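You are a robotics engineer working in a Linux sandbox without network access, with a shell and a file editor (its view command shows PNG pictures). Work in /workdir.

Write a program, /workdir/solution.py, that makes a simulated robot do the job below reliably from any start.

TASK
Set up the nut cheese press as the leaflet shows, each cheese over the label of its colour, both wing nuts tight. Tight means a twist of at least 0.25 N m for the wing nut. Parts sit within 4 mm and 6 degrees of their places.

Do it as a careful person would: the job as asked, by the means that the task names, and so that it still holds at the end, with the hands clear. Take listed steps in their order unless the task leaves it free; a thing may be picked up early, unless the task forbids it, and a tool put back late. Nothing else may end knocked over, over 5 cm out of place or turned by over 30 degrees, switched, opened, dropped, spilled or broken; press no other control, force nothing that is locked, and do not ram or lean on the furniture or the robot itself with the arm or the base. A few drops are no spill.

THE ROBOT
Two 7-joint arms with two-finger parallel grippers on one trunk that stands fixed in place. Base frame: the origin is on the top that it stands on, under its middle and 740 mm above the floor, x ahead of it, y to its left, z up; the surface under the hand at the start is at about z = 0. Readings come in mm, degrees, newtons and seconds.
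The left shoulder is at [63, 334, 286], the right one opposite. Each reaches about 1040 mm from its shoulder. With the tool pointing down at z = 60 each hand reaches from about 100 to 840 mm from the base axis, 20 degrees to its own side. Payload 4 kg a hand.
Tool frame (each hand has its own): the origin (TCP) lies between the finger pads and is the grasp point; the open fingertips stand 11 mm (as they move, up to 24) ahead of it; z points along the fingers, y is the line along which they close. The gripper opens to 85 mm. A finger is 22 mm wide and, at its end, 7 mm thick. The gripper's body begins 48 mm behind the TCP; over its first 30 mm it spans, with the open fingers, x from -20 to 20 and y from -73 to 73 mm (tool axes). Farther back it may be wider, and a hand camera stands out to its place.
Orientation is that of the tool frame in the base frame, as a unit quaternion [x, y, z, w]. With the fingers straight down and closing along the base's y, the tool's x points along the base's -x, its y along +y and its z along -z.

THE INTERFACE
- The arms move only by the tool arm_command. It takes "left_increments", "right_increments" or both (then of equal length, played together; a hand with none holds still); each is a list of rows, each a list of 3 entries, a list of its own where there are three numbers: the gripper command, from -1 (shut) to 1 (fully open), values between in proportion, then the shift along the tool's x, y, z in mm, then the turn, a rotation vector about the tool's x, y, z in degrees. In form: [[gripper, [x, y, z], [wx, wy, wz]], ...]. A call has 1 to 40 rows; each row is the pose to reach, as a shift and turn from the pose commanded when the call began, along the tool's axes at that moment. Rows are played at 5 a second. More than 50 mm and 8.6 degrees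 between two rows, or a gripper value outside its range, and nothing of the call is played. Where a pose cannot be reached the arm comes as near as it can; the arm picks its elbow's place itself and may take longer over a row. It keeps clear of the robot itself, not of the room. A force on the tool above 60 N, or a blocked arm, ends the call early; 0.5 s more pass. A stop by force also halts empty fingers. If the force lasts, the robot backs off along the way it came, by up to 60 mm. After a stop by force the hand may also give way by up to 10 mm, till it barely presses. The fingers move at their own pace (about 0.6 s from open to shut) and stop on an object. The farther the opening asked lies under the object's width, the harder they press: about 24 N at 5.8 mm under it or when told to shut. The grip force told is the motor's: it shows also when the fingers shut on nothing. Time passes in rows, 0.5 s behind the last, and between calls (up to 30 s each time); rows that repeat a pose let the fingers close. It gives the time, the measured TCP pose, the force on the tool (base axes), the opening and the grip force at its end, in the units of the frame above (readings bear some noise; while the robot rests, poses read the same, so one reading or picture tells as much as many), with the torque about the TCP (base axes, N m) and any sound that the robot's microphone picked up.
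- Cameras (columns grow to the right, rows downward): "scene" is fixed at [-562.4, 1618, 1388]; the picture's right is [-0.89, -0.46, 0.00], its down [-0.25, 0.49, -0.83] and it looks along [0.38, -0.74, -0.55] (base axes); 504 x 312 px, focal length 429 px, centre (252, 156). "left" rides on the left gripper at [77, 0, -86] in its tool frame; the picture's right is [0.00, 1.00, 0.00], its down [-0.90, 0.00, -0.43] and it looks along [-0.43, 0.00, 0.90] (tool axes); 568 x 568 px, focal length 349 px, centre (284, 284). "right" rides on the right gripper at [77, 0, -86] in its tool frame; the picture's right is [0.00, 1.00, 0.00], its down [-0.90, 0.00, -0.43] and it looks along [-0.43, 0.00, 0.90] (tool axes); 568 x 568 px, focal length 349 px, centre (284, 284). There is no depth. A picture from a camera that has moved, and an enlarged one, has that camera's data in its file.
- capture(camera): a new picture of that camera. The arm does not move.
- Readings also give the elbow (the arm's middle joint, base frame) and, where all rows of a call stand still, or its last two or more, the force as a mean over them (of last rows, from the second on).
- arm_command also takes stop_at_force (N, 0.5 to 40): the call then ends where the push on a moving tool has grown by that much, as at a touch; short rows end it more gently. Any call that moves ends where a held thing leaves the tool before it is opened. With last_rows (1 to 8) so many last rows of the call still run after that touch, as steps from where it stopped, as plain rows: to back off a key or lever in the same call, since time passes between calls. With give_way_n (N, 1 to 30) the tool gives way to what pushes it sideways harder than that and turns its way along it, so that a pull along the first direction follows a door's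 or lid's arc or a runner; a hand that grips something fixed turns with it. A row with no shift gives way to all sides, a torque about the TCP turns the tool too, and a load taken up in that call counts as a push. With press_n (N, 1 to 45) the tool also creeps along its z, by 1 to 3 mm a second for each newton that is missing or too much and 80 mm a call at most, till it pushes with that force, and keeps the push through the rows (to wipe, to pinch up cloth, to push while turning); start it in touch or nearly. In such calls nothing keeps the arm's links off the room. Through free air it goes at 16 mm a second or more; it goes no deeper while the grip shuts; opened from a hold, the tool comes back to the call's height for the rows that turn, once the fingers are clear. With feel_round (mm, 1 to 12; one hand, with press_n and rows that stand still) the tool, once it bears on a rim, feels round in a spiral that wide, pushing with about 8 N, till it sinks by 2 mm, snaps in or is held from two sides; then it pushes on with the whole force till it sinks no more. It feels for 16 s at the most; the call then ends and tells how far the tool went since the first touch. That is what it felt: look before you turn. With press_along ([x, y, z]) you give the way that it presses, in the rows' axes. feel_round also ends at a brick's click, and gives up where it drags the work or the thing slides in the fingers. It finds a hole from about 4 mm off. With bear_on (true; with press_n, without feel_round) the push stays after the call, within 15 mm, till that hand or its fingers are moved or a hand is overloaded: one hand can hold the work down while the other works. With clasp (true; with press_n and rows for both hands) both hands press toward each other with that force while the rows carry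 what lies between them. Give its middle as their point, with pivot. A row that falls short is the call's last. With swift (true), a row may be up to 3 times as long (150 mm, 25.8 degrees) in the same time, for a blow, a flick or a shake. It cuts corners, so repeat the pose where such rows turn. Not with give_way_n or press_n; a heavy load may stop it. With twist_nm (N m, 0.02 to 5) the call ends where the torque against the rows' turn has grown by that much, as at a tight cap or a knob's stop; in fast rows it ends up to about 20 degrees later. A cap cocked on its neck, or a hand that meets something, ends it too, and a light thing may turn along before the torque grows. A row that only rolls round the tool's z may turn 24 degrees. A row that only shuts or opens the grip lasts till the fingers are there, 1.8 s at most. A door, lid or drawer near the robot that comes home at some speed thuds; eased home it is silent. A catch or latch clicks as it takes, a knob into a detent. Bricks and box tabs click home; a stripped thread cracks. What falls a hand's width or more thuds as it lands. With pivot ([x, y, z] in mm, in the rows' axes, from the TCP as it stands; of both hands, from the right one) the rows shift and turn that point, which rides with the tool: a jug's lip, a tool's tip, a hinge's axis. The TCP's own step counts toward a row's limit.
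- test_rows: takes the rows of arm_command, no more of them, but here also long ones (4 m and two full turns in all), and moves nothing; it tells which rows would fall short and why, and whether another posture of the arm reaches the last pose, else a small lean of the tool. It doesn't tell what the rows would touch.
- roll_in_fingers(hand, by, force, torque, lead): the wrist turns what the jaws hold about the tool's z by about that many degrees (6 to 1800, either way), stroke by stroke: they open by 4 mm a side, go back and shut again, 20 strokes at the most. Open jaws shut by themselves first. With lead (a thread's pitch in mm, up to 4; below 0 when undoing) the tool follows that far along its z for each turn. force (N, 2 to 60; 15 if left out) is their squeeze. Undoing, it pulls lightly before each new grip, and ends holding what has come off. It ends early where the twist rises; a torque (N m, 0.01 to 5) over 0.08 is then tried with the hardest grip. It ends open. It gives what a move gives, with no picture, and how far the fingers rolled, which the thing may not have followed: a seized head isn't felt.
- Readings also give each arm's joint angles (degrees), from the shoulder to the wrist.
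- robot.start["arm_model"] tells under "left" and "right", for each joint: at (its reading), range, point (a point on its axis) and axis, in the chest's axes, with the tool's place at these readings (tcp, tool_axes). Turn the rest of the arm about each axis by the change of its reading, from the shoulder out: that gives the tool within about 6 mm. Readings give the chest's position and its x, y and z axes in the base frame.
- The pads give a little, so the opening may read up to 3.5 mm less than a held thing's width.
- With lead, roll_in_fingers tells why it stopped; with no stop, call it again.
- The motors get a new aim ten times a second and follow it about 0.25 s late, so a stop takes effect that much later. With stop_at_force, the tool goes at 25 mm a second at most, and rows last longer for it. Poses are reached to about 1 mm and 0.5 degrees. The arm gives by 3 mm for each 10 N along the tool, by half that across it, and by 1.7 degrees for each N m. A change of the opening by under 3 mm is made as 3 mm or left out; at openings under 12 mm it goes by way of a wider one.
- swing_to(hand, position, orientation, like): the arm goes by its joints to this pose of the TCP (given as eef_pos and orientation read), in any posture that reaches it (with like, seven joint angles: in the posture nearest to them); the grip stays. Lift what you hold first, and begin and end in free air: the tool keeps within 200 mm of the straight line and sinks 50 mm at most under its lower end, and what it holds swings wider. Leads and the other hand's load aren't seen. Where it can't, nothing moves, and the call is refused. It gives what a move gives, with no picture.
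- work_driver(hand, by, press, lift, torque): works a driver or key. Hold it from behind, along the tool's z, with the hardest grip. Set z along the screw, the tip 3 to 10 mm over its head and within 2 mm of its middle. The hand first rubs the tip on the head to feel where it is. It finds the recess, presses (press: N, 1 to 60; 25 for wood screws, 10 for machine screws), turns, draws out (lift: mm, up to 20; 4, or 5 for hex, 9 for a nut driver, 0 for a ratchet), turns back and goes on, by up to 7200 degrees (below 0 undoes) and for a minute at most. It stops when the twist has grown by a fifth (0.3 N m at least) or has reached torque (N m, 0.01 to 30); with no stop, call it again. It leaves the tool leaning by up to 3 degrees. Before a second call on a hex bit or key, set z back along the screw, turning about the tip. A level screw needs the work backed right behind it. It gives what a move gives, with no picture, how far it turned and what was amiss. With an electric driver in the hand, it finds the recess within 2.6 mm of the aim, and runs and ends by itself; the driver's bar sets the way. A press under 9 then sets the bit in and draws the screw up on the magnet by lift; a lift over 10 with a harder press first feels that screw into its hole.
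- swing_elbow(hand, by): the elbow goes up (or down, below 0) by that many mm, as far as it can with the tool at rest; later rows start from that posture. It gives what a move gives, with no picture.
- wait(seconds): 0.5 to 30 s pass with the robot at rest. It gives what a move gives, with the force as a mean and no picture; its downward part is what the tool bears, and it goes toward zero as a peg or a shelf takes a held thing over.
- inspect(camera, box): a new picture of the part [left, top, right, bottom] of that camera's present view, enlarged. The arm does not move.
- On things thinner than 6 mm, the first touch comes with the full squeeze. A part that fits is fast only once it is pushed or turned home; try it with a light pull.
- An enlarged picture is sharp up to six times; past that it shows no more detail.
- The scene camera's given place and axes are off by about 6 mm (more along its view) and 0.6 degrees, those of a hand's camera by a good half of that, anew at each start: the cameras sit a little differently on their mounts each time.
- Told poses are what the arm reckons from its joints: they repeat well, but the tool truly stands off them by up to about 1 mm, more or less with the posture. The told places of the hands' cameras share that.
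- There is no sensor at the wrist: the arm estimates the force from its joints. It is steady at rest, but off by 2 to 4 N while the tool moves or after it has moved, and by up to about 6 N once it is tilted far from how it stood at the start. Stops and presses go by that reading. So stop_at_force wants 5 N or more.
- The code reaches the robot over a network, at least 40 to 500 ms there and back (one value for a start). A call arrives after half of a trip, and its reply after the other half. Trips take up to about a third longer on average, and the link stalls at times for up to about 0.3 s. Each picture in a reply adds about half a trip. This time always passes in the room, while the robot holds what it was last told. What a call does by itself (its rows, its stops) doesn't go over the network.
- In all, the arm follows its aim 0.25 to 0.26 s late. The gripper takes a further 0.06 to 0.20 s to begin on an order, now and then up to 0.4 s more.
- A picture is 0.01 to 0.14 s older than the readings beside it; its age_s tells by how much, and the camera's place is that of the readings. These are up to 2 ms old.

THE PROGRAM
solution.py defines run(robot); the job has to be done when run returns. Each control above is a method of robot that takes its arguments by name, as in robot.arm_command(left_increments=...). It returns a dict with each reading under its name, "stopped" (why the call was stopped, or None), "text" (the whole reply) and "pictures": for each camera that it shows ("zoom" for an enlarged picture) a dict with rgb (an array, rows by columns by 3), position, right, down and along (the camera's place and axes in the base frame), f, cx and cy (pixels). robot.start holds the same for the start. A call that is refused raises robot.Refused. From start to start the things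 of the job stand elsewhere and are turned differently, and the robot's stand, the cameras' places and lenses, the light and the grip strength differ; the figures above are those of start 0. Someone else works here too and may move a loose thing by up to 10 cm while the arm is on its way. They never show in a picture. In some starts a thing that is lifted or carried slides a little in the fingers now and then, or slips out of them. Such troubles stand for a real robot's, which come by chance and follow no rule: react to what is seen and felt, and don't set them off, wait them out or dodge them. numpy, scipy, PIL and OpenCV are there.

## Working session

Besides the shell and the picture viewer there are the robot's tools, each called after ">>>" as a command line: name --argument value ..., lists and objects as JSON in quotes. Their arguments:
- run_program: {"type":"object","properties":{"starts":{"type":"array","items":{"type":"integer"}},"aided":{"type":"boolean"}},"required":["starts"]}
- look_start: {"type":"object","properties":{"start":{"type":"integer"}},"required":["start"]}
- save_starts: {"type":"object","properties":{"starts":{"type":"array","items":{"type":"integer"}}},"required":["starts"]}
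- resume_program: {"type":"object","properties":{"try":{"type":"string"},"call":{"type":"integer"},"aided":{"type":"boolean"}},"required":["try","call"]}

Start 0 reads:
time_s: 0.0
left_eef_pos: [376.3, -13.4, 251.9]
left_orientation: [-0.001, 1.0, 0.001, 0.0]
left_force: [0.0, 0.0, 0.0]
left_ft_torque: [0.0, 0.0, 0.0]
left_grip_width: 85.2
left_gripper_force: 0.1
left_joint angles: [35.3, 25.5, -18.0, 85.5, 8.1, 70.4, 125.5]
left_elbow: [209.1, 231.1, 666.9]
right_eef_pos: [478.1, -552.4, 264.9]
right_orientation: [0.0, 1.0, 0.0, 0.0]
right_force: [0.0, 0.0, 0.0]
right_ft_torque: [0.0, 0.0, 0.0]
right_grip_width: 85.2
right_gripper_force: 0.0
right_joint angles: [-5.1, 26.5, 35.9, 84.2, -15.8, 74.4, -137.6]
right_elbow: [250.1, -353.0, 660.9]
chest position: [0.1, 0.0, 285.9]
chest axes: [[1.0, 0.0004, 0.0], [-0.0004, 1.0, 0.0], [0.0, 0.0, 1.0]]
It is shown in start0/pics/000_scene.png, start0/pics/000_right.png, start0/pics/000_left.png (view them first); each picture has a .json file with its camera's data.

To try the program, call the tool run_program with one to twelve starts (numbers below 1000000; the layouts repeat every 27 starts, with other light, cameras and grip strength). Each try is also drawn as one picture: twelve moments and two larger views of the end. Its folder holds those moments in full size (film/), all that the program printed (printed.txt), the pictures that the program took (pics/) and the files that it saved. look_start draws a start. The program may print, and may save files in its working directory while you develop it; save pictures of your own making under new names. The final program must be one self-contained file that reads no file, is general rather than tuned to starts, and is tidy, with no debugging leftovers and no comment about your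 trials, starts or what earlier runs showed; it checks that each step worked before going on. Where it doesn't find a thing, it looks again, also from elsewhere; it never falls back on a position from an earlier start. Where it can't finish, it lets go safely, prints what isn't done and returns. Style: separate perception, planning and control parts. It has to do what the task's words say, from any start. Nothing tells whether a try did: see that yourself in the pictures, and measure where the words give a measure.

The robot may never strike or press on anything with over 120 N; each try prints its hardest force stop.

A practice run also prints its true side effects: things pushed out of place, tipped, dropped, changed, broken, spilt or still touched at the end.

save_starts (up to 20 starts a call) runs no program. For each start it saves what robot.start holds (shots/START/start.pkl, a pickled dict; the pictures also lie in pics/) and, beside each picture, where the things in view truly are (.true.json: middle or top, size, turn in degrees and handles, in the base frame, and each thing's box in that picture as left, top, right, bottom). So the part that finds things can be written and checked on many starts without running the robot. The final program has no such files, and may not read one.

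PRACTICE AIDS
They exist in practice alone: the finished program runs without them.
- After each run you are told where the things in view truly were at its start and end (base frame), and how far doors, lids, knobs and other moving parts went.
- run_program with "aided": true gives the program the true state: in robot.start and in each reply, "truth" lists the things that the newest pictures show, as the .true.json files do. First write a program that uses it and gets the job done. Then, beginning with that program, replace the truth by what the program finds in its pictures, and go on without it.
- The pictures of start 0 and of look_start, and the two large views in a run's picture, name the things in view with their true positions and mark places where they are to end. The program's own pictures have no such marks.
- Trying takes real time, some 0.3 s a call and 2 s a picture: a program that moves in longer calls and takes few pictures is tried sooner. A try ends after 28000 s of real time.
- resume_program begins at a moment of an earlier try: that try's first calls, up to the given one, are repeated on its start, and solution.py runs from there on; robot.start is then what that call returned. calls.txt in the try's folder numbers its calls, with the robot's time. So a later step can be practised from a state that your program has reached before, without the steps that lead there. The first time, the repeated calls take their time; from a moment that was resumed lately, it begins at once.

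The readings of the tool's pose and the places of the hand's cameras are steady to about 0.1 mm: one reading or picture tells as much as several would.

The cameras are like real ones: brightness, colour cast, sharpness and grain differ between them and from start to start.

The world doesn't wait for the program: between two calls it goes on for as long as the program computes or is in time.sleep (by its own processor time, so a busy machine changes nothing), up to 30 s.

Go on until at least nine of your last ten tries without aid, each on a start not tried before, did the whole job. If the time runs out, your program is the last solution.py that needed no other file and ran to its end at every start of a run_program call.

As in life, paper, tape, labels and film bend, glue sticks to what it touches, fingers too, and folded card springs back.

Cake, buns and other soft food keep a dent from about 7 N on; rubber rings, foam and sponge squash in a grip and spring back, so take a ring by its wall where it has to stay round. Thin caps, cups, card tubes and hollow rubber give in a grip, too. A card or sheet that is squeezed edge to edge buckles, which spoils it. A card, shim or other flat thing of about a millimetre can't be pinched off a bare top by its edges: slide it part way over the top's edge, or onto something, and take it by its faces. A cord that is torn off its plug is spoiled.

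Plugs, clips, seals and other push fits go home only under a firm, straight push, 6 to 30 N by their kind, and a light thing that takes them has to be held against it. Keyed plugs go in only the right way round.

```bash
cd /workdir; ls -laR . | head -50; cat start0/pics/*.json; nproc; free -g; python3 -c "import numpy, scipy, cv2, PIL; print(numpy.__version__, scipy.__version__, cv2.__version__, PIL.__version__)"
```

```text
.:
total 16
drwxr-xr-x  4 agent agent 4096 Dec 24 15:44 .
drwxr-xr-x 22 root  root  4096 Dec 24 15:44 ..
drwxr-xr-x  2 agent agent 4096 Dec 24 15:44 pics
drwxr-xr-x  3 agent agent 4096 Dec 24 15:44 start0

./pics:
total 8
drwxr-xr-x 2 agent agent 4096 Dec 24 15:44 .
drwxr-xr-x 4 agent agent 4096 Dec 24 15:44 ..

./start0:
total 12
drwxr-xr-x 3 agent agent 4096 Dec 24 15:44 .
drwxr-xr-x 4 agent agent 4096 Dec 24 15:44 ..
drwxr-xr-x 2 agent agent 4096 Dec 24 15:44 pics

./start0/pics:
total 1156
drwxr-xr-x 2 agent agent   4096 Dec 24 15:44 .
drwxr-xr-x 3 agent agent   4096 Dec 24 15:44 ..
-rw-r--r-- 1 agent agent    191 Jan  1  1970 000_left.json
-rw-r--r-- 1 agent agent 485825 Jan  1  1970 000_left.png
-rw-r--r-- 1 agent agent    193 Jan  1  1970 000_right.json
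-rw-r--r-- 1 agent agent 388773 Jan  1  1970 000_right.png
-rw-r--r-- 1 agent agent    195 Jan  1  1970 000_scene.json
-rw-r--r-- 1 agent agent 286147 Jan  1  1970 000_scene.png
{"position": [299.7, -13.5, 337.3], "right": [-0.0032, 1.0, 0.0018], "down": [0.9033, 0.0021, 0.4289], "along": [0.4289, 0.003, -0.9033], "f": 349.3, "cx": 284.0, "cy": 284.0, "age_s": 0.101}{"position": [401.6, -552.3, 350.1], "right": [-0.0024, 1.0, 0.0002], "down": [0.9032, 0.0022, 0.4292], "along": [0.4292, 0.0012, -0.9032], "f": 349.3, "cx": 284.0, "cy": 284.0, "age_s": 0.088}{"position": [-562.4, 1618.0, 1388.0], "right": [-0.89, -0.4559, 0.0], "down": [-0.253, 0.4938, -0.832], "along": [0.3793, -0.7405, -0.5548], "f": 428.6, "cx": 252.0, "cy": 156.0, "age_s": 0.098}2
               total        used        free      shared  buff/cache   available
Mem:               3           0           3           0           0           3
Swap:              0           0           0
2.3.5 1.16.1 4.12.0 12.3.0
```

View /workdir/start0/pics/000_scene.png

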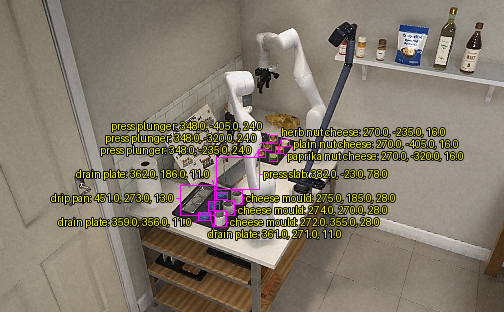

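View /workdir/start0/pics/000_right.png

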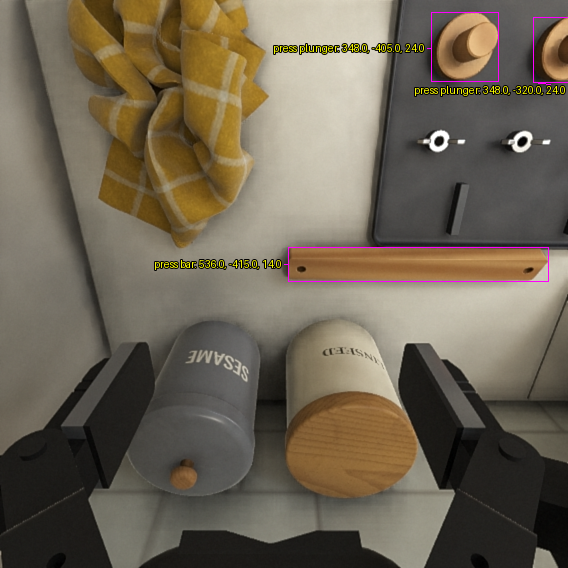

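View /workdir/start0/pics/000_left.png

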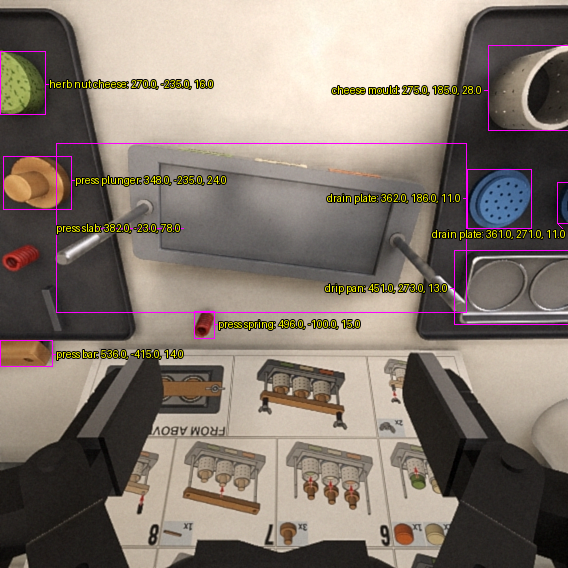

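>>> save_starts --starts '[0,1,2,3,4,5,6,7,8,9,10,11,12,13,14,15,16,17,18,19]'

```text
shots/0: start.pkl, pics/000_scene.true.json, pics/000_right.true.json, pics/000_left.true.json
shots/1: start.pkl, pics/000_scene.true.json, pics/000_right.true.json, pics/000_left.true.json
shots/2: start.pkl, pics/000_scene.true.json, pics/000_right.true.json, pics/000_left.true.json
shots/3: start.pkl, pics/000_scene.true.json, pics/000_right.true.json, pics/000_left.true.json
shots/4: start.pkl, pics/000_scene.true.json, pics/000_right.true.json, pics/000_left.true.json
shots/5: start.pkl, pics/000_scene.true.json, pics/000_right.true.json, pics/000_left.true.json
shots/6: start.pkl, pics/000_scene.true.json, pics/000_right.true.json, pics/000_left.true.json
shots/7: start.pkl, pics/000_scene.true.json, pics/000_right.true.json, pics/000_left.true.json
shots/8: start.pkl, pics/000_scene.true.json, pics/000_right.true.json, pics/000_left.true.json
shots/9: start.pkl, pics/000_scene.true.json, pics/000_right.true.json, pics/000_left.true.json
shots/10: start.pkl, pics/000_scene.true.json, pics/000_right.true.json, pics/000_left.true.json
shots/11: start.pkl, pics/000_scene.true.json, pics/000_right.true.json, pics/000_left.true.json
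shots/12: start.pkl, pics/000_scene.true.json, pics/000_right.true.json, pics/000_left.true.json
shots/13: start.pkl, pics/000_scene.true.json, pics/000_right.true.json, pics/000_left.true.json
shots/14: start.pkl, pics/000_scene.true.json, pics/000_right.true.json, pics/000_left.true.json
shots/15: start.pkl, pics/000_scene.true.json, pics/000_right.true.json, pics/000_left.true.json
shots/16: start.pkl, pics/000_scene.true.json, pics/000_right.true.json, pics/000_left.true.json
shots/17: start.pkl, pics/000_scene.true.json, pics/000_right.true.json, pics/000_left.true.json
shots/18: start.pkl, pics/000_scene.true.json, pics/000_right.true.json, pics/000_left.true.json
shots/19: start.pkl, pics/000_scene.true.json, pics/000_right.true.json, pics/000_left.true.json
```

>>> look_start --start 1

```text
time_s: 0.0
left_eef_pos: [376.2, -21.0, 260.3]
left_orientation: [0.0, 1.0, -0.001, 0.001]
left_force: [0.0, 0.0, 0.0]
left_ft_torque: [0.0, 0.0, 0.0]
left_grip_width: 85.3
left_gripper_force: 0.1
left_joint angles: [45.5, 24.5, -3.4, 84.0, 1.5, 71.5, 130.8]
left_elbow: [186.0, 210.0, 668.9]
right_eef_pos: [429.7, -617.4, 253.4]
right_orientation: [0.0, 1.0, 0.0, 0.0]
right_force: [0.0, 0.0, 0.0]
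right_ft_torque: [0.0, 0.0, 0.0]
right_grip_width: 85.3
right_gripper_force: 0.0
right_joint angles: [-28.6, 24.3, 14.1, 86.0, -6.1, 70.5, -136.5]
right_elbow: [211.0, -417.9, 669.1]
chest position: [-0.2, -0.1, 285.8]
chest axes: [[1.0, 0.0, 0.0], [0.0, 1.0, 0.0], [0.0, 0.0, 1.0]]
pictures: runs/002_start1/pics/000_scene.png, runs/002_start1/pics/000_right.png, runs/002_start1/pics/000_left.png
```

```bash
cd /workdir; cat shots/0/pics/*.true.json | head -c 9000; echo; python3 -c "
import pickle
d=pickle.load(open('shots/0/start.pkl','rb'))
for k,v in d.items():
    if k!='pictures': print(k, v)
print({k:{kk:(vv.shape if hasattr(vv,'shape') and vv.size>10 else vv) for kk,vv in v.items()} for k,v in d['pictures'].items()})
"
```

```text
{"time_s": 0.0, "things": [{"name": "press slab", "centre": [382.0, -23.0, 78.0], "size": [260.0, 104.0, 156.0], "yaw": -97.0, "tilt": 0, "foot_top_z": [0.0, 156.0], "box": [56, 143, 466, 312]}, {"name": "drip pan", "centre": [451.0, 273.0, 13.0], "size": [206.0, 76.0, 18.0], "yaw": -89.0, "tilt": 0, "foot_top_z": [4.0, 22.0], "box": [454, 250, 568, 324]}, {"name": "drain plate", "centre": [359.0, 356.0, 11.0], "size": [54.0, 54.0, 14.0], "yaw": -89.0, "tilt": 0, "foot_top_z": [4.0, 18.0]}, {"name": "cheese mould", "centre": [272.0, 355.0, 28.0], "size": [54.0, 51.0, 48.0], "yaw": -89.0, "tilt": 0, "foot_top_z": [4.0, 52.0]}, {"name": "paprika nut cheese", "centre": [270.0, -320.0, 16.0], "size": [44.0, 44.0, 24.0], "yaw": -90.0, "tilt": 0, "foot_top_z": [4.0, 28.0]}, {"name": "press plunger", "centre": [348.0, -235.0, 24.0], "size": [45.0, 45.0, 40.0], "yaw": -90.0, "tilt": 0, "foot_top_z": [4.0, 44.0], "box": [3, 156, 71, 209]}, {"name": "drain plate", "centre": [361.0, 271.0, 11.0], "size": [54.0, 54.0, 14.0], "yaw": -89.0, "tilt": 0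, "foot_top_z": [4.0, 18.0], "box": [557, 182, 568, 223]}, {"name": "cheese mould", "centre": [274.0, 270.0, 28.0], "size": [54.0, 51.0, 48.0], "yaw": -89.0, "tilt": 0, "foot_top_z": [4.0, 52.0]}, {"name": "plain nut cheese", "centre": [270.0, -405.0, 16.0], "size": [44.0, 44.0, 24.0], "yaw": -90.0, "tilt": 0, "foot_top_z": [4.0, 28.0]}, {"name": "press plunger", "centre": [348.0, -320.0, 24.0], "size": [45.0, 45.0, 40.0], "yaw": -90.0, "tilt": 0, "foot_top_z": [4.0, 44.0]}, {"name": "drain plate", "centre": [362.0, 186.0, 11.0], "size": [54.0, 54.0, 14.0], "yaw": -89.0, "tilt": 0, "foot_top_z": [4.0, 18.0], "box": [467, 169, 531, 228]}, {"name": "cheese mould", "centre": [275.0, 185.0, 28.0], "size": [54.0, 51.0, 48.0], "yaw": -89.0, "tilt": 0, "foot_top_z": [4.0, 52.0], "box": [488, 45, 568, 130]}, {"name": "herb nut cheese", "centre": [270.0, -235.0, 16.0], "size": [44.0, 44.0, 24.0], "yaw": -90.0, "tilt": 0, "foot_top_z": [4.0, 28.0], "box": [0, 51, 45, 114]}, {"name": "press plunger", "centre": [348.0, -405.0, 24.0], "size": [45.0, 45.0, 40.0], "yaw": -90.0, "tilt": 0, "foot_top_z": [4.0, 44.0]}, {"name": "press bar", "centre": [536.0, -415.0, 14.0], "size": [258.0, 32.0, 16.0], "yaw": 90.0, "tilt": 26, "foot_top_z": [0.0, 28.0], "box": [0, 340, 52, 366]}, {"name": "press spring", "centre": [496.0, -100.0, 15.0], "size": [17.0, 17.0, 30.0], "yaw": -166.0, "tilt": 0, "foot_top_z": [0.0, 30.0], "box": [194, 311, 214, 338]}]}{"time_s": 0.0, "things": [{"name": "press slab", "centre": [382.0, -23.0, 78.0], "size": [260.0, 104.0, 156.0], "yaw": -97.0, "tilt": 0, "foot_top_z": [0.0, 156.0]}, {"name": "drip pan", "centre": [451.0, 273.0, 13.0], "size": [206.0, 76.0, 18.0], "yaw": -89.0, "tilt": 0, "foot_top_z": [4.0, 22.0]}, {"name": "drain plate", "centre": [359.0, 356.0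, 11.0], "size": [54.0, 54.0, 14.0], "yaw": -89.0, "tilt": 0, "foot_top_z": [4.0, 18.0]}, {"name": "cheese mould", "centre": [272.0, 355.0, 28.0], "size": [54.0, 51.0, 48.0], "yaw": -89.0, "tilt": 0, "foot_top_z": [4.0, 52.0]}, {"name": "paprika nut cheese", "centre": [270.0, -320.0, 16.0], "size": [44.0, 44.0, 24.0], "yaw": -90.0, "tilt": 0, "foot_top_z": [4.0, 28.0]}, {"name": "press plunger", "centre": [348.0, -235.0, 24.0], "size": [45.0, 45.0, 40.0], "yaw": -90.0, "tilt": 0, "foot_top_z": [4.0, 44.0]}, {"name": "drain plate", "centre": [361.0, 271.0, 11.0], "size": [54.0, 54.0, 14.0], "yaw": -89.0, "tilt": 0, "foot_top_z": [4.0, 18.0]}, {"name": "cheese mould", "centre": [274.0, 270.0, 28.0], "size": [54.0, 51.0, 48.0], "yaw": -89.0, "tilt": 0, "foot_top_z": [4.0, 52.0]}, {"name": "plain nut cheese", "centre": [270.0, -405.0, 16.0], "size": [44.0, 44.0, 24.0], "yaw": -90.0, "tilt": 0, "foot_top_z": [4.0, 28.0]}, {"name": "press plunger", "centre": [348.0, -320.0, 24.0], "size": [45.0, 45.0, 40.0], "yaw": -90.0, "tilt": 0, "foot_top_z": [4.0, 44.0], "box": [533, 17, 568, 82]}, {"name": "drain plate", "centre": [362.0, 186.0, 11.0], "size": [54.0, 54.0, 14.0], "yaw": -89.0, "tilt": 0, "foot_top_z": [4.0, 18.0]}, {"name": "cheese mould", "centre": [275.0, 185.0, 28.0], "size": [54.0, 51.0, 48.0], "yaw": -89.0, "tilt": 0, "foot_top_z": [4.0, 52.0]}, {"name": "herb nut cheese", "centre": [270.0, -235.0, 16.0], "size": [44.0, 44.0, 24.0], "yaw": -90.0, "tilt": 0, "foot_top_z": [4.0, 28.0]}, {"name": "press plunger", "centre": [348.0, -405.0, 24.0], "size": [45.0, 45.0, 40.0], "yaw": -90.0, "tilt": 0, "foot_top_z": [4.0, 44.0], "box": [431, 12, 498, 81]}, {"name": "press bar", "centre": [536.0, -415.0, 14.0], "size": [258.0, 32.0, 16.0], "yaw": 90.0, "tilt": 26, "foot_top_z":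 [0.0, 28.0], "box": [288, 247, 548, 281]}, {"name": "press spring", "centre": [496.0, -100.0, 15.0], "size": [17.0, 17.0, 30.0], "yaw": -166.0, "tilt": 0, "foot_top_z": [0.0, 30.0]}]}{"time_s": 0.0, "things": [{"name": "press slab", "centre": [382.0, -23.0, 78.0], "size": [260.0, 104.0, 156.0], "yaw": -97.0, "tilt": 0, "foot_top_z": [0.0, 156.0], "box": [216, 157, 259, 189]}, {"name": "drip pan", "centre": [451.0, 273.0, 13.0], "size": [206.0, 76.0, 18.0], "yaw": -89.0, "tilt": 0, "foot_top_z": [4.0, 22.0], "box": [180, 185, 214, 215]}, {"name": "drain plate", "centre": [359.0, 356.0, 11.0], "size": [54.0, 54.0, 14.0], "yaw": -89.0, "tilt": 0, "foot_top_z": [4.0, 18.0], "box": [198, 212, 210, 220]}, {"name": "cheese mould", "centre": [272.0, 355.0, 28.0], "size": [54.0, 51.0, 48.0], "yaw": -89.0, "tilt": 0, "foot_top_z": [4.0, 52.0], "box": [214, 211, 226, 226]}, {"name": "paprika nut cheese", "centre": [270.0, -320.0, 16.0], "size": [44.0, 44.0, 24.0], "yaw": -90.0, "tilt": 0, "foot_top_z": [4.0, 28.0], "box": [275, 146, 283, 153]}, {"name": "press plunger", "centre": [348.0, -235.0, 24.0], "size": [45.0, 45.0, 40.0], "yaw": -90.0, "tilt": 0, "foot_top_z": [4.0, 44.0], "box": [258, 149, 265, 157]}, {"name": "drain plate", "centre": [361.0, 271.0, 11.0], "size": [54.0, 54.0, 14.0], "yaw": -89.0, "tilt": 0, "foot_top_z": [4.0, 18.0], "box": [208, 201, 219, 210]}, {"name": "cheese mould", "centre": [274.0, 270.0, 28.0], "size": [54.0, 51.0, 48.0], "yaw": -89.0, "tilt": 0, "foot_top_z": [4.0, 52.0], "box": [223, 200, 234, 215]}, {"name": "plain nut cheese", "centre": [270.0, -405.0, 16.0], "size": [44.0, 44.0, 24.0], "yaw": -90.0, "tilt": 0, "foot_top_z": [4.0, 28.0], "box": [281, 139, 289, 146]}, {"name": "press plunger", "centre": [348.0, -320.0, 24.0], "size": [45.0, 45.0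, 40.0], "yaw": -90.0, "tilt": 0, "foot_top_z": [4.0, 44.0], "box": [263, 142, 271, 150]}, {"name": "drain plate", "centre": [362.0, 186.0, 11.0], "size": [54.0, 54.0, 14.0], "yaw": -89.0, "tilt": 0, "foot_top_z": [4.0, 18.0], "box": [216, 192, 227, 199]}, {"name": "cheese mould", "centre": [275.0, 185.0, 28.0], "size": [54.0, 51.0, 48.0], "yaw": -89.0, "tilt": 0, "foot_top_z": [4.0, 52.0], "box": [231, 190, 242, 204]}, {"name": "herb nut cheese", "centre": [270.0, -235.0, 16.0], "size": [44.0, 44.0, 24.0], "yaw": -90.0, "tilt": 0, "foot_top_z": [4.0, 28.0], "box": [269, 153, 277, 161]}, {"name": "press plunger", "centre": [348.0, -405.0, 24.0], "size": [45.0, 45.0, 40.0], "yaw": -90.0, "tilt": 0, "foot_top_z": [4.0, 44.0], "box": [269, 135, 277, 143]}, {"name": "press bar", "centre": [536.0, -415.0, 14.0], "size": [258.0, 32.0, 16.0], "yaw": 90.0, "tilt": 26, "foot_top_z": [0.0, 28.0]}, {"name": "press spring", "centre": [496.0, -100.0, 15.0], "size": [17.0, 17.0, 30.0], "yaw": -166.0, "tilt": 0, "foot_top_z": [0.0, 30.0]}]}
stopped None
text time_s: 0.0
left_eef_pos: [376.3, -13.4, 251.9]
left_orientation: [-0.001, 1.0, 0.001, 0.0]
left_force: [0.0, 0.0, 0.0]
left_ft_torque: [0.0, 0.0, 0.0]
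left_grip_width: 85.2
left_gripper_force: 0.1
left_joint angles: [35.3, 25.5, -18.0, 85.5, 8.1, 70.4, 125.5]
left_elbow: [209.1, 231.1, 666.9]
right_eef_pos: [478.1, -552.4, 264.9]
right_orientation: [0.0, 1.0, 0.0, 0.0]
right_force: [0.0, 0.0, 0.0]
right_ft_torque: [0.0, 0.0, 0.0]
right_grip_width: 85.2
right_gripper_force: 0.0
right_joint angles: [-5.1, 26.5, 35.9, 84.2, -15.8, 74.4, -137.6]
right_elbow: [250.1, -353.0, 660.9]
chest position: [0.1, 0.0, 285.9]
chest axes: [[1.0, 0.0004, 0.0], [-0.0004, 1.0, 0.0], [0.0, 0.0, 1.0]]
time_s 0.0
left_eef_pos [376.3, -13.4, 251.9]
left_orientation [-0.001, 1.0, 0.001, 0.0]
left_force [0.0, 0.0, 0.0]
left_ft_torque [0.0, 0.0, 0.0]
left_grip_width 85.2
left_gripper_force 0.1
left_joint angles [35.3, 25.5, -18.0, 85.5, 8.1, 70.4, 125.5]
left_elbow [209.1, 231.1, 666.9]
right_eef_pos [478.1, -552.4, 264.9]
right_orientation [0.0, 1.0, 0.0, 0.0]
right_force [0.0, 0.0, 0.0]
right_ft_torque [0.0, 0.0, 0.0]
right_grip_width 85.2
right_gripper_force 0.0
right_joint angles [-5.1, 26.5, 35.9, 84.2, -15.8, 74.4, -137.6]
right_elbow [250.1, -353.0, 660.9]
chest position [0.1, 0.0, 285.9]
chest axes [[1.0, 0.0004, 0.0], [-0.0004, 1.0, 0.0], [0.0, 0.0, 1.0]]
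arm_model {'left': {'at': [35.33, 25.47, -18.02, 85.52, 8.15, 70.35, 125.48], 'range': [[-175.0, 175.0], [-126.0, 126.0], [-175.0, 175.0], [2.0, 145.0], [-175.0, 175.0], [-117.0, 117.0], [-175.0, 175.0]], 'point': [[60.0, 330.0, -128.3], [63.1, 334.4, 0.0], [140.6, 287.3, 190.0], [209.4, 231.0, 380.8], [318.6, 67.5, 311.3], [376.4, -13.8, 275.6], [376.2, -13.7, 108.1]], 'axis': [[0.0, 0.0, -1.0], [0.5783, 0.8158, 0.0], [0.3508, -0.2487, 0.9028], [0.7778, 0.6143, -0.133], [0.5473, -0.766, -0.3372], [0.8138, 0.5812, 0.0004], [-0.0003, 0.0011, -1.0]], 'slides': [False, False, False, False, False, False, False], 'tcp': [376.2, -13.6, -33.9], 'tool_axes': [[-1.0, -0.001, 0.0003], [-0.001, 1.0, 0.0011], [-0.0003, 0.0011, -1.0]]}, 'right': {'at': [-5.1, 26.55, 35.91, 84.15, -15.78, 74.39, -137.61], 'range': [[-175.0, 175.0], [-126.0, 126.0], [-175.0, 175.0], [2.0, 145.0], [-175.0, 175.0], [-117.0, 117.0], [-175.0, 175.0]], 'point': [[60.0, -330.0, -128.3], [59.5, -335.4, 0.0], [152.6, -350.1, 188.2], [250.1, -353.6, 374.8], [402.1, -484.0, 317.0], [477.6, -552.7, 288.5], [477.8, -552.6, 121.1]], 'axis': [[0.0, 0.0, 1.0], [0.0888, 0.996, 0.0], [-0.4452, 0.0397, -0.8946], [0.5945, 0.7601, -0.2621], [-0.7115, 0.6492, 0.269], [0.674, 0.7387, -0.0002], [0.0, 0.0003, 1.0]], 'slides': [False, False, False, False, False, False, False], 'tcp': [477.8, -552.6, -21.0], 'tool_axes': [[-1.0, -0.0002, 0.0], [-0.0002, 1.0, -0.0003], [0.0, -0.0003, -1.0]]}}
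{'scene': {'position': array([-562.4, 1618. , 1388. ]), 'right': array([-0.89  , -0.4559,  0.    ]), 'down': array([-0.253 ,  0.4938, -0.832 ]), 'along': array([ 0.3793, -0.7405, -0.5548]), 'f': 428.6, 'cx': 252.0, 'cy': 156.0, 'age_s': 0.098, 'rgb': (312, 504, 3)}, 'right': {'position': array([ 401.6, -552.3,  350.1]), 'right': array([-2.4e-03,  1.0e+00,  2.0e-04]), 'down': array([0.9032, 0.0022, 0.4292]), 'along': array([ 0.4292,  0.0012, -0.9032]), 'f': 349.3, 'cx': 284.0, 'cy': 284.0, 'age_s': 0.088, 'rgb': (568, 568, 3)}, 'left': {'position': array([299.7, -13.5, 337.3]), 'right': array([-0.0032,  1.    ,  0.0018]), 'down': array([0.9033, 0.0021, 0.4289]), 'along': array([ 0.4289,  0.003 , -0.9033]), 'f': 349.3, 'cx': 284.0, 'cy': 284.0, 'age_s': 0.101, 'rgb': (568, 568, 3)}}
```

View /workdir/runs/002_start1/pics/000_left.png

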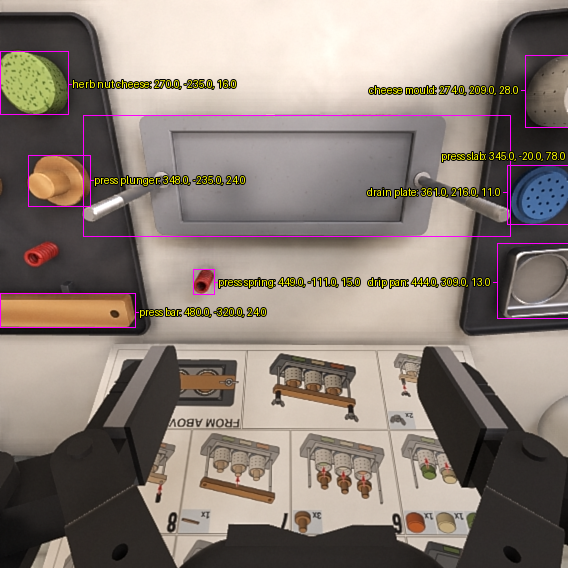

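View /workdir/runs/002_start1/pics/000_scene.png

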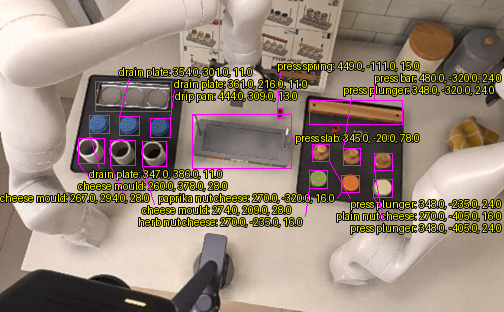

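>>> save_starts --starts '[20,21,22,23,24,25,26,27,28,29,30,31,32,33,34,35,36,37,38,39]'

```text
shots/20: start.pkl, pics/000_scene.true.json, pics/000_right.true.json, pics/000_left.true.json
shots/21: start.pkl, pics/000_scene.true.json, pics/000_right.true.json, pics/000_left.true.json
shots/22: start.pkl, pics/000_scene.true.json, pics/000_right.true.json, pics/000_left.true.json
shots/23: start.pkl, pics/000_scene.true.json, pics/000_right.true.json, pics/000_left.true.json
shots/24: start.pkl, pics/000_scene.true.json, pics/000_right.true.json, pics/000_left.true.json
shots/25: start.pkl, pics/000_scene.true.json, pics/000_right.true.json, pics/000_left.true.json
shots/26: start.pkl, pics/000_scene.true.json, pics/000_right.true.json, pics/000_left.true.json
shots/27: start.pkl, pics/000_scene.true.json, pics/000_right.true.json, pics/000_left.true.json
shots/28: start.pkl, pics/000_scene.true.json, pics/000_right.true.json, pics/000_left.true.json
shots/29: start.pkl, pics/000_scene.true.json, pics/000_right.true.json, pics/000_left.true.json
shots/30: start.pkl, pics/000_scene.true.json, pics/000_right.true.json, pics/000_left.true.json
shots/31: start.pkl, pics/000_scene.true.json, pics/000_right.true.json, pics/000_left.true.json
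shots/32: start.pkl, pics/000_scene.true.json, pics/000_right.true.json, pics/000_left.true.json
shots/33: start.pkl, pics/000_scene.true.json, pics/000_right.true.json, pics/000_left.true.json
shots/34: start.pkl, pics/000_scene.true.json, pics/000_right.true.json, pics/000_left.true.json
shots/35: start.pkl, pics/000_scene.true.json, pics/000_right.true.json, pics/000_left.true.json
shots/36: start.pkl, pics/000_scene.true.json, pics/000_right.true.json, pics/000_left.true.json
shots/37: start.pkl, pics/000_scene.true.json, pics/000_right.true.json, pics/000_left.true.json
shots/38: start.pkl, pics/000_scene.true.json, pics/000_right.true.json, pics/000_left.true.json
shots/39: start.pkl, pics/000_scene.true.json, pics/000_right.true.json, pics/000_left.true.json
```

```bash
cd /workdir; python3 -c "
import json,glob
for s in range(40):
    d=json.load(open(f'shots/{s}/pics/000_scene.true.json'))
    print('---',s,len(d['things']))
    if s<6 or s in (27,28):
      for t in sorted(d['things'],key=lambda t:t['name']):
        print('  ',t['name'],t['centre'],t['size'],t['yaw'],t['tilt'],t['foot_top_z'],{k:v for k,v in t.items() if k not in ('name','centre','size','yaw','tilt','foot_top_z','box')})
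"
```

```text
--- 0 16
   cheese mould [272.0, 355.0, 28.0] [54.0, 51.0, 48.0] -89.0 0 [4.0, 52.0] {}
   cheese mould [274.0, 270.0, 28.0] [54.0, 51.0, 48.0] -89.0 0 [4.0, 52.0] {}
   cheese mould [275.0, 185.0, 28.0] [54.0, 51.0, 48.0] -89.0 0 [4.0, 52.0] {}
   drain plate [359.0, 356.0, 11.0] [54.0, 54.0, 14.0] -89.0 0 [4.0, 18.0] {}
   drain plate [361.0, 271.0, 11.0] [54.0, 54.0, 14.0] -89.0 0 [4.0, 18.0] {}
   drain plate [362.0, 186.0, 11.0] [54.0, 54.0, 14.0] -89.0 0 [4.0, 18.0] {}
   drip pan [451.0, 273.0, 13.0] [206.0, 76.0, 18.0] -89.0 0 [4.0, 22.0] {}
   herb nut cheese [270.0, -235.0, 16.0] [44.0, 44.0, 24.0] -90.0 0 [4.0, 28.0] {}
   paprika nut cheese [270.0, -320.0, 16.0] [44.0, 44.0, 24.0] -90.0 0 [4.0, 28.0] {}
   plain nut cheese [270.0, -405.0, 16.0] [44.0, 44.0, 24.0] -90.0 0 [4.0, 28.0] {}
   press bar [536.0, -415.0, 14.0] [258.0, 32.0, 16.0] 90.0 26 [0.0, 28.0] {}
   press plunger [348.0, -235.0, 24.0] [45.0, 45.0, 40.0] -90.0 0 [4.0, 44.0] {}
   press plunger [348.0, -320.0, 24.0] [45.0, 45.0, 40.0] -90.0 0 [4.0, 44.0] {}
   press plunger [348.0, -405.0, 24.0] [45.0, 45.0, 40.0] -90.0 0 [4.0, 44.0] {}
   press slab [382.0, -23.0, 78.0] [260.0, 104.0, 156.0] -97.0 0 [0.0, 156.0] {}
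   press spring [496.0, -100.0, 15.0] [17.0, 17.0, 30.0] -166.0 0 [0.0, 30.0] {}
--- 1 16
   cheese mould [260.0, 378.0, 28.0] [54.0, 51.0, 48.0] -85.0 0 [4.0, 52.0] {}
   cheese mould [267.0, 294.0, 28.0] [54.0, 51.0, 48.0] -85.0 0 [4.0, 52.0] {}
   cheese mould [274.0, 209.0, 28.0] [54.0, 51.0, 48.0] -85.0 0 [4.0, 52.0] {}
   drain plate [347.0, 386.0, 11.0] [54.0, 54.0, 14.0] -85.0 0 [4.0, 18.0] {}
   drain plate [354.0, 301.0, 11.0] [54.0, 54.0, 14.0] -85.0 0 [4.0, 18.0] {}
   drain plate [361.0, 216.0, 11.0] [54.0, 54.0, 14.0] -85.0 0 [4.0, 18.0] {}
   drip pan [444.0, 309.0, 13.0] [206.0, 76.0, 18.0] -85.0 0 [4.0, 22.0] {}
   herb nut cheese [270.0, -235.0, 16.0] [44.0, 44.0, 24.0] -90.0 0 [4.0, 28.0] {}
   paprika nut cheese [270.0, -320.0, 16.0] [44.0, 44.0, 24.0] -90.0 0 [4.0, 28.0] {}
   plain nut cheese [270.0, -405.0, 16.0] [44.0, 44.0, 24.0] -90.0 0 [4.0, 28.0] {}
   press bar [480.0, -320.0, 24.0] [258.0, 32.0, 16.0] -90.0 0 [16.0, 32.0] {}
   press plunger [348.0, -235.0, 24.0] [45.0, 45.0, 40.0] -90.0 0 [4.0, 44.0] {}
   press plunger [348.0, -320.0, 24.0] [45.0, 45.0, 40.0] -90.0 0 [4.0, 44.0] {}
   press plunger [348.0, -405.0, 24.0] [45.0, 45.0, 40.0] -90.0 0 [4.0, 44.0] {}
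   press slab [345.0, -20.0, 78.0] [260.0, 104.0, 156.0] -90.0 0 [0.0, 156.0] {}
   press spring [449.0, -111.0, 15.0] [17.0, 17.0, 30.0] -116.0 0 [0.0, 30.0] {}
--- 2 16
   cheese mould [270.0, 368.0, 28.0] [54.0, 51.0, 48.0] -90.0 0 [4.0, 52.0] {}
   cheese mould [270.0, 283.0, 28.0] [54.0, 51.0, 48.0] -90.0 0 [4.0, 52.0] {}
   cheese mould [270.0, 198.0, 28.0] [54.0, 51.0, 48.0] -90.0 0 [4.0, 52.0] {}
   drain plate [357.0, 369.0, 11.0] [54.0, 54.0, 14.0] -90.0 0 [4.0, 18.0] {}
   drain plate [357.0, 284.0, 11.0] [54.0, 54.0, 14.0] -90.0 0 [4.0, 18.0] {}
   drain plate [357.0, 199.0, 11.0] [54.0, 54.0, 14.0] -90.0 0 [4.0, 18.0] {}
   drip pan [447.0, 284.0, 13.0] [206.0, 76.0, 18.0] -90.0 0 [4.0, 22.0] {}
   herb nut cheese [270.0, -235.0, 16.0] [44.0, 44.0, 24.0] -90.0 0 [4.0, 28.0] {}
   paprika nut cheese [270.0, -320.0, 16.0] [44.0, 44.0, 24.0] -90.0 0 [4.0, 28.0] {}
   plain nut cheese [270.0, -405.0, 16.0] [44.0, 44.0, 24.0] -90.0 0 [4.0, 28.0] {}
   press bar [480.0, -320.0, 24.0] [258.0, 32.0, 16.0] -90.0 0 [16.0, 32.0] {}
   press plunger [348.0, -235.0, 24.0] [45.0, 45.0, 40.0] -90.0 0 [4.0, 44.0] {}
   press plunger [348.0, -320.0, 24.0] [45.0, 45.0, 40.0] -90.0 0 [4.0, 44.0] {}
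   press plunger [348.0, -405.0, 24.0] [45.0, 45.0, 40.0] -90.0 0 [4.0, 44.0] {}
   press slab [383.0, -27.0, 78.0] [260.0, 104.0, 156.0] -84.0 0 [0.0, 156.0] {}
   press spring [418.0, -215.0, 19.0] [17.0, 17.0, 30.0] -90.0 0 [4.0, 34.0] {}
--- 3 16
   cheese mould [278.0, 365.0, 28.0] [54.0, 51.0, 48.0] -90.0 0 [4.0, 52.0] {}
   cheese mould [278.0, 280.0, 28.0] [54.0, 51.0, 48.0] -90.0 0 [4.0, 52.0] {}
   cheese mould [278.0, 195.0, 28.0] [54.0, 51.0, 48.0] -90.0 0 [4.0, 52.0] {}
   drain plate [365.0, 365.0, 11.0] [54.0, 54.0, 14.0] -90.0 0 [4.0, 18.0] {}
   drain plate [365.0, 280.0, 11.0] [54.0, 54.0, 14.0] -90.0 0 [4.0, 18.0] {}
   drain plate [365.0, 195.0, 11.0] [54.0, 54.0, 14.0] -90.0 0 [4.0, 18.0] {}
   drip pan [455.0, 280.0, 13.0] [206.0, 76.0, 18.0] -90.0 0 [4.0, 22.0] {}
   herb nut cheese [269.0, -247.0, 16.0] [44.0, 44.0, 24.0] -92.0 0 [4.0, 28.0] {}
   paprika nut cheese [267.0, -332.0, 16.0] [44.0, 44.0, 24.0] -92.0 0 [4.0, 28.0] {}
   plain nut cheese [264.0, -417.0, 16.0] [44.0, 44.0, 24.0] -92.0 0 [4.0, 28.0] {}
   press bar [483.0, -410.0, 24.0] [258.0, 32.0, 16.0] 101.0 2 [11.0, 37.0] {}
   press plunger [347.0, -249.0, 24.0] [45.0, 45.0, 40.0] -92.0 0 [4.0, 44.0] {}
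   press plunger [344.0, -334.0, 24.0] [45.0, 45.0, 40.0] -92.0 0 [4.0, 44.0] {}
   press plunger [342.0, -419.0, 24.0] [45.0, 45.0, 40.0] -92.0 0 [4.0, 44.0] {}
   press slab [345.0, -20.0, 78.0] [260.0, 104.0, 156.0] -90.0 0 [0.0, 156.0] {}
   press spring [474.0, -81.0, 15.0] [17.0, 17.0, 30.0] -143.0 0 [0.0, 30.0] {}
--- 4 16
   cheese mould [270.0, 376.0, 28.0] [54.0, 51.0, 48.0] -93.0 0 [4.0, 52.0] {}
   cheese mould [266.0, 291.0, 28.0] [54.0, 51.0, 48.0] -93.0 0 [4.0, 52.0] {}
   cheese mould [261.0, 206.0, 28.0] [54.0, 51.0, 48.0] -93.0 0 [4.0, 52.0] {}
   drain plate [357.0, 371.0, 11.0] [54.0, 54.0, 14.0] -93.0 0 [4.0, 18.0] {}
   drain plate [353.0, 287.0, 11.0] [54.0, 54.0, 14.0] -93.0 0 [4.0, 18.0] {}
   drain plate [348.0, 202.0, 11.0] [54.0, 54.0, 14.0] -93.0 0 [4.0, 18.0] {}
   drip pan [442.0, 282.0, 13.0] [206.0, 76.0, 18.0] -93.0 0 [4.0, 22.0] {}
   herb nut cheese [270.0, -236.0, 16.0] [44.0, 44.0, 24.0] -91.0 0 [4.0, 28.0] {}
   paprika nut cheese [269.0, -321.0, 16.0] [44.0, 44.0, 24.0] -91.0 0 [4.0, 28.0] {}
   plain nut cheese [268.0, -406.0, 16.0] [44.0, 44.0, 24.0] -91.0 0 [4.0, 28.0] {}
   press bar [507.0, -454.0, 21.0] [258.0, 32.0, 16.0] -110.0 0 [13.0, 29.0] {}
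   press plunger [348.0, -237.0, 24.0] [45.0, 45.0, 40.0] -91.0 0 [4.0, 44.0] {}
   press plunger [347.0, -322.0, 24.0] [45.0, 45.0, 40.0] -91.0 0 [4.0, 44.0] {}
   press plunger [346.0, -407.0, 24.0] [45.0, 45.0, 40.0] -91.0 0 [4.0, 44.0] {}
   press slab [345.0, -20.0, 78.0] [260.0, 104.0, 156.0] -90.0 0 [0.0, 156.0] {}
   press spring [492.0, -77.0, 15.0] [17.0, 17.0, 30.0] 27.0 0 [0.0, 30.0] {}
--- 5 16
   cheese mould [251.0, 364.0, 28.0] [54.0, 51.0, 48.0] -87.0 0 [4.0, 52.0] {}
   cheese mould [256.0, 279.0, 28.0] [54.0, 51.0, 48.0] -87.0 0 [4.0, 52.0] {}
   cheese mould [260.0, 194.0, 28.0] [54.0, 51.0, 48.0] -87.0 0 [4.0, 52.0] {}
   drain plate [337.0, 369.0, 11.0] [54.0, 54.0, 14.0] -87.0 0 [4.0, 18.0] {}
   drain plate [342.0, 284.0, 11.0] [54.0, 54.0, 14.0] -87.0 0 [4.0, 18.0] {}
   drain plate [347.0, 199.0, 11.0] [54.0, 54.0, 14.0] -87.0 0 [4.0, 18.0] {}
   drip pan [432.0, 289.0, 13.0] [206.0, 76.0, 18.0] -87.0 0 [4.0, 22.0] {}
   herb nut cheese [269.0, -243.0, 16.0] [44.0, 44.0, 24.0] -92.0 0 [4.0, 28.0] {}
   paprika nut cheese [265.0, -328.0, 16.0] [44.0, 44.0, 24.0] -92.0 0 [4.0, 28.0] {}
   plain nut cheese [261.0, -413.0, 16.0] [44.0, 44.0, 24.0] -92.0 0 [4.0, 28.0] {}
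   press bar [475.0, -337.0, 24.0] [258.0, 32.0, 16.0] -92.0 0 [16.0, 32.0] {}
   press plunger [346.0, -246.0, 24.0] [45.0, 45.0, 40.0] -92.0 0 [4.0, 44.0] {}
   press plunger [343.0, -331.0, 24.0] [45.0, 45.0, 40.0] -92.0 0 [4.0, 44.0] {}
   press plunger [339.0, -416.0, 24.0] [45.0, 45.0, 40.0] -92.0 0 [4.0, 44.0] {}
   press slab [352.0, -22.0, 78.0] [260.0, 104.0, 156.0] -92.0 0 [0.0, 156.0] {}
   press spring [456.0, -77.0, 15.0] [17.0, 17.0, 30.0] -168.0 0 [0.0, 30.0] {}
--- 6 16
--- 7 16
--- 8 16
--- 9 16
--- 10 16
--- 11 16
--- 12 16
--- 13 16
--- 14 16
--- 15 16
--- 16 16
--- 17 16
--- 18 16
--- 19 16
--- 20 16
--- 21 16
--- 22 16
--- 23 16
--- 24 16
--- 25 16
--- 26 16
--- 27 16
   cheese mould [272.0, 355.0, 28.0] [54.0, 51.0, 48.0] -89.0 0 [4.0, 52.0] {}
   cheese mould [274.0, 270.0, 28.0] [54.0, 51.0, 48.0] -89.0 0 [4.0, 52.0] {}
   cheese mould [275.0, 185.0, 28.0] [54.0, 51.0, 48.0] -89.0 0 [4.0, 52.0] {}
   drain plate [359.0, 356.0, 11.0] [54.0, 54.0, 14.0] -89.0 0 [4.0, 18.0] {}
   drain plate [361.0, 271.0, 11.0] [54.0, 54.0, 14.0] -89.0 0 [4.0, 18.0] {}
   drain plate [362.0, 186.0, 11.0] [54.0, 54.0, 14.0] -89.0 0 [4.0, 18.0] {}
   drip pan [451.0, 273.0, 13.0] [206.0, 76.0, 18.0] -89.0 0 [4.0, 22.0] {}
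   herb nut cheese [270.0, -235.0, 16.0] [44.0, 44.0, 24.0] -90.0 0 [4.0, 28.0] {}
   paprika nut cheese [270.0, -320.0, 16.0] [44.0, 44.0, 24.0] -90.0 0 [4.0, 28.0] {}
   plain nut cheese [270.0, -405.0, 16.0] [44.0, 44.0, 24.0] -90.0 0 [4.0, 28.0] {}
   press bar [536.0, -415.0, 14.0] [258.0, 32.0, 16.0] 90.0 26 [0.0, 28.0] {}
   press plunger [348.0, -235.0, 24.0] [45.0, 45.0, 40.0] -90.0 0 [4.0, 44.0] {}
   press plunger [348.0, -320.0, 24.0] [45.0, 45.0, 40.0] -90.0 0 [4.0, 44.0] {}
   press plunger [348.0, -405.0, 24.0] [45.0, 45.0, 40.0] -90.0 0 [4.0, 44.0] {}
   press slab [382.0, -23.0, 78.0] [260.0, 104.0, 156.0] -97.0 0 [0.0, 156.0] {}
   press spring [496.0, -100.0, 15.0] [17.0, 17.0, 30.0] -166.0 0 [0.0, 30.0] {}
--- 28 16
   cheese mould [260.0, 378.0, 28.0] [54.0, 51.0, 48.0] -85.0 0 [4.0, 52.0] {}
   cheese mould [267.0, 294.0, 28.0] [54.0, 51.0, 48.0] -85.0 0 [4.0, 52.0] {}
   drain plate [347.0, 386.0, 11.0] [54.0, 54.0, 14.0] -85.0 0 [4.0, 18.0] {}
   drain plate [354.0, 301.0, 11.0] [54.0, 54.0, 14.0] -85.0 0 [4.0, 18.0] {}
   drain plate [361.0, 216.0, 11.0] [54.0, 54.0, 14.0] -85.0 0 [4.0, 18.0] {}
   drip pan [444.0, 309.0, 13.0] [206.0, 76.0, 18.0] -85.0 0 [4.0, 22.0] {}
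   herb nut cheese [270.0, -235.0, 16.0] [44.0, 44.0, 24.0] -90.0 0 [4.0, 28.0] {}
   paprika nut cheese [270.0, -320.0, 16.0] [44.0, 44.0, 24.0] -90.0 0 [4.0, 28.0] {}
   plain nut cheese [270.0, -405.0, 16.0] [44.0, 44.0, 24.0] -90.0 0 [4.0, 28.0] {}
   press bar [480.0, -320.0, 24.0] [258.0, 32.0, 16.0] -90.0 0 [16.0, 32.0] {}
   press plunger [348.0, -235.0, 24.0] [45.0, 45.0, 40.0] -90.0 0 [4.0, 44.0] {}
   press plunger [348.0, -320.0, 24.0] [45.0, 45.0, 40.0] -90.0 0 [4.0, 44.0] {}
   press plunger [348.0, -405.0, 24.0] [45.0, 45.0, 40.0] -90.0 0 [4.0, 44.0] {}
   press slab [345.0, -20.0, 78.0] [260.0, 104.0, 156.0] -90.0 0 [0.0, 156.0] {}
   press spring [449.0, -111.0, 15.0] [17.0, 17.0, 30.0] -116.0 0 [0.0, 30.0] {}
   press spring [418.0, -270.0, 19.0] [17.0, 17.0, 30.0] -90.0 0 [4.0, 34.0] {}
--- 29 16
--- 30 16
--- 31 16
--- 32 16
--- 33 16
--- 34 16
--- 35 16
--- 36 16
--- 37 16
--- 38 16
--- 39 16
```

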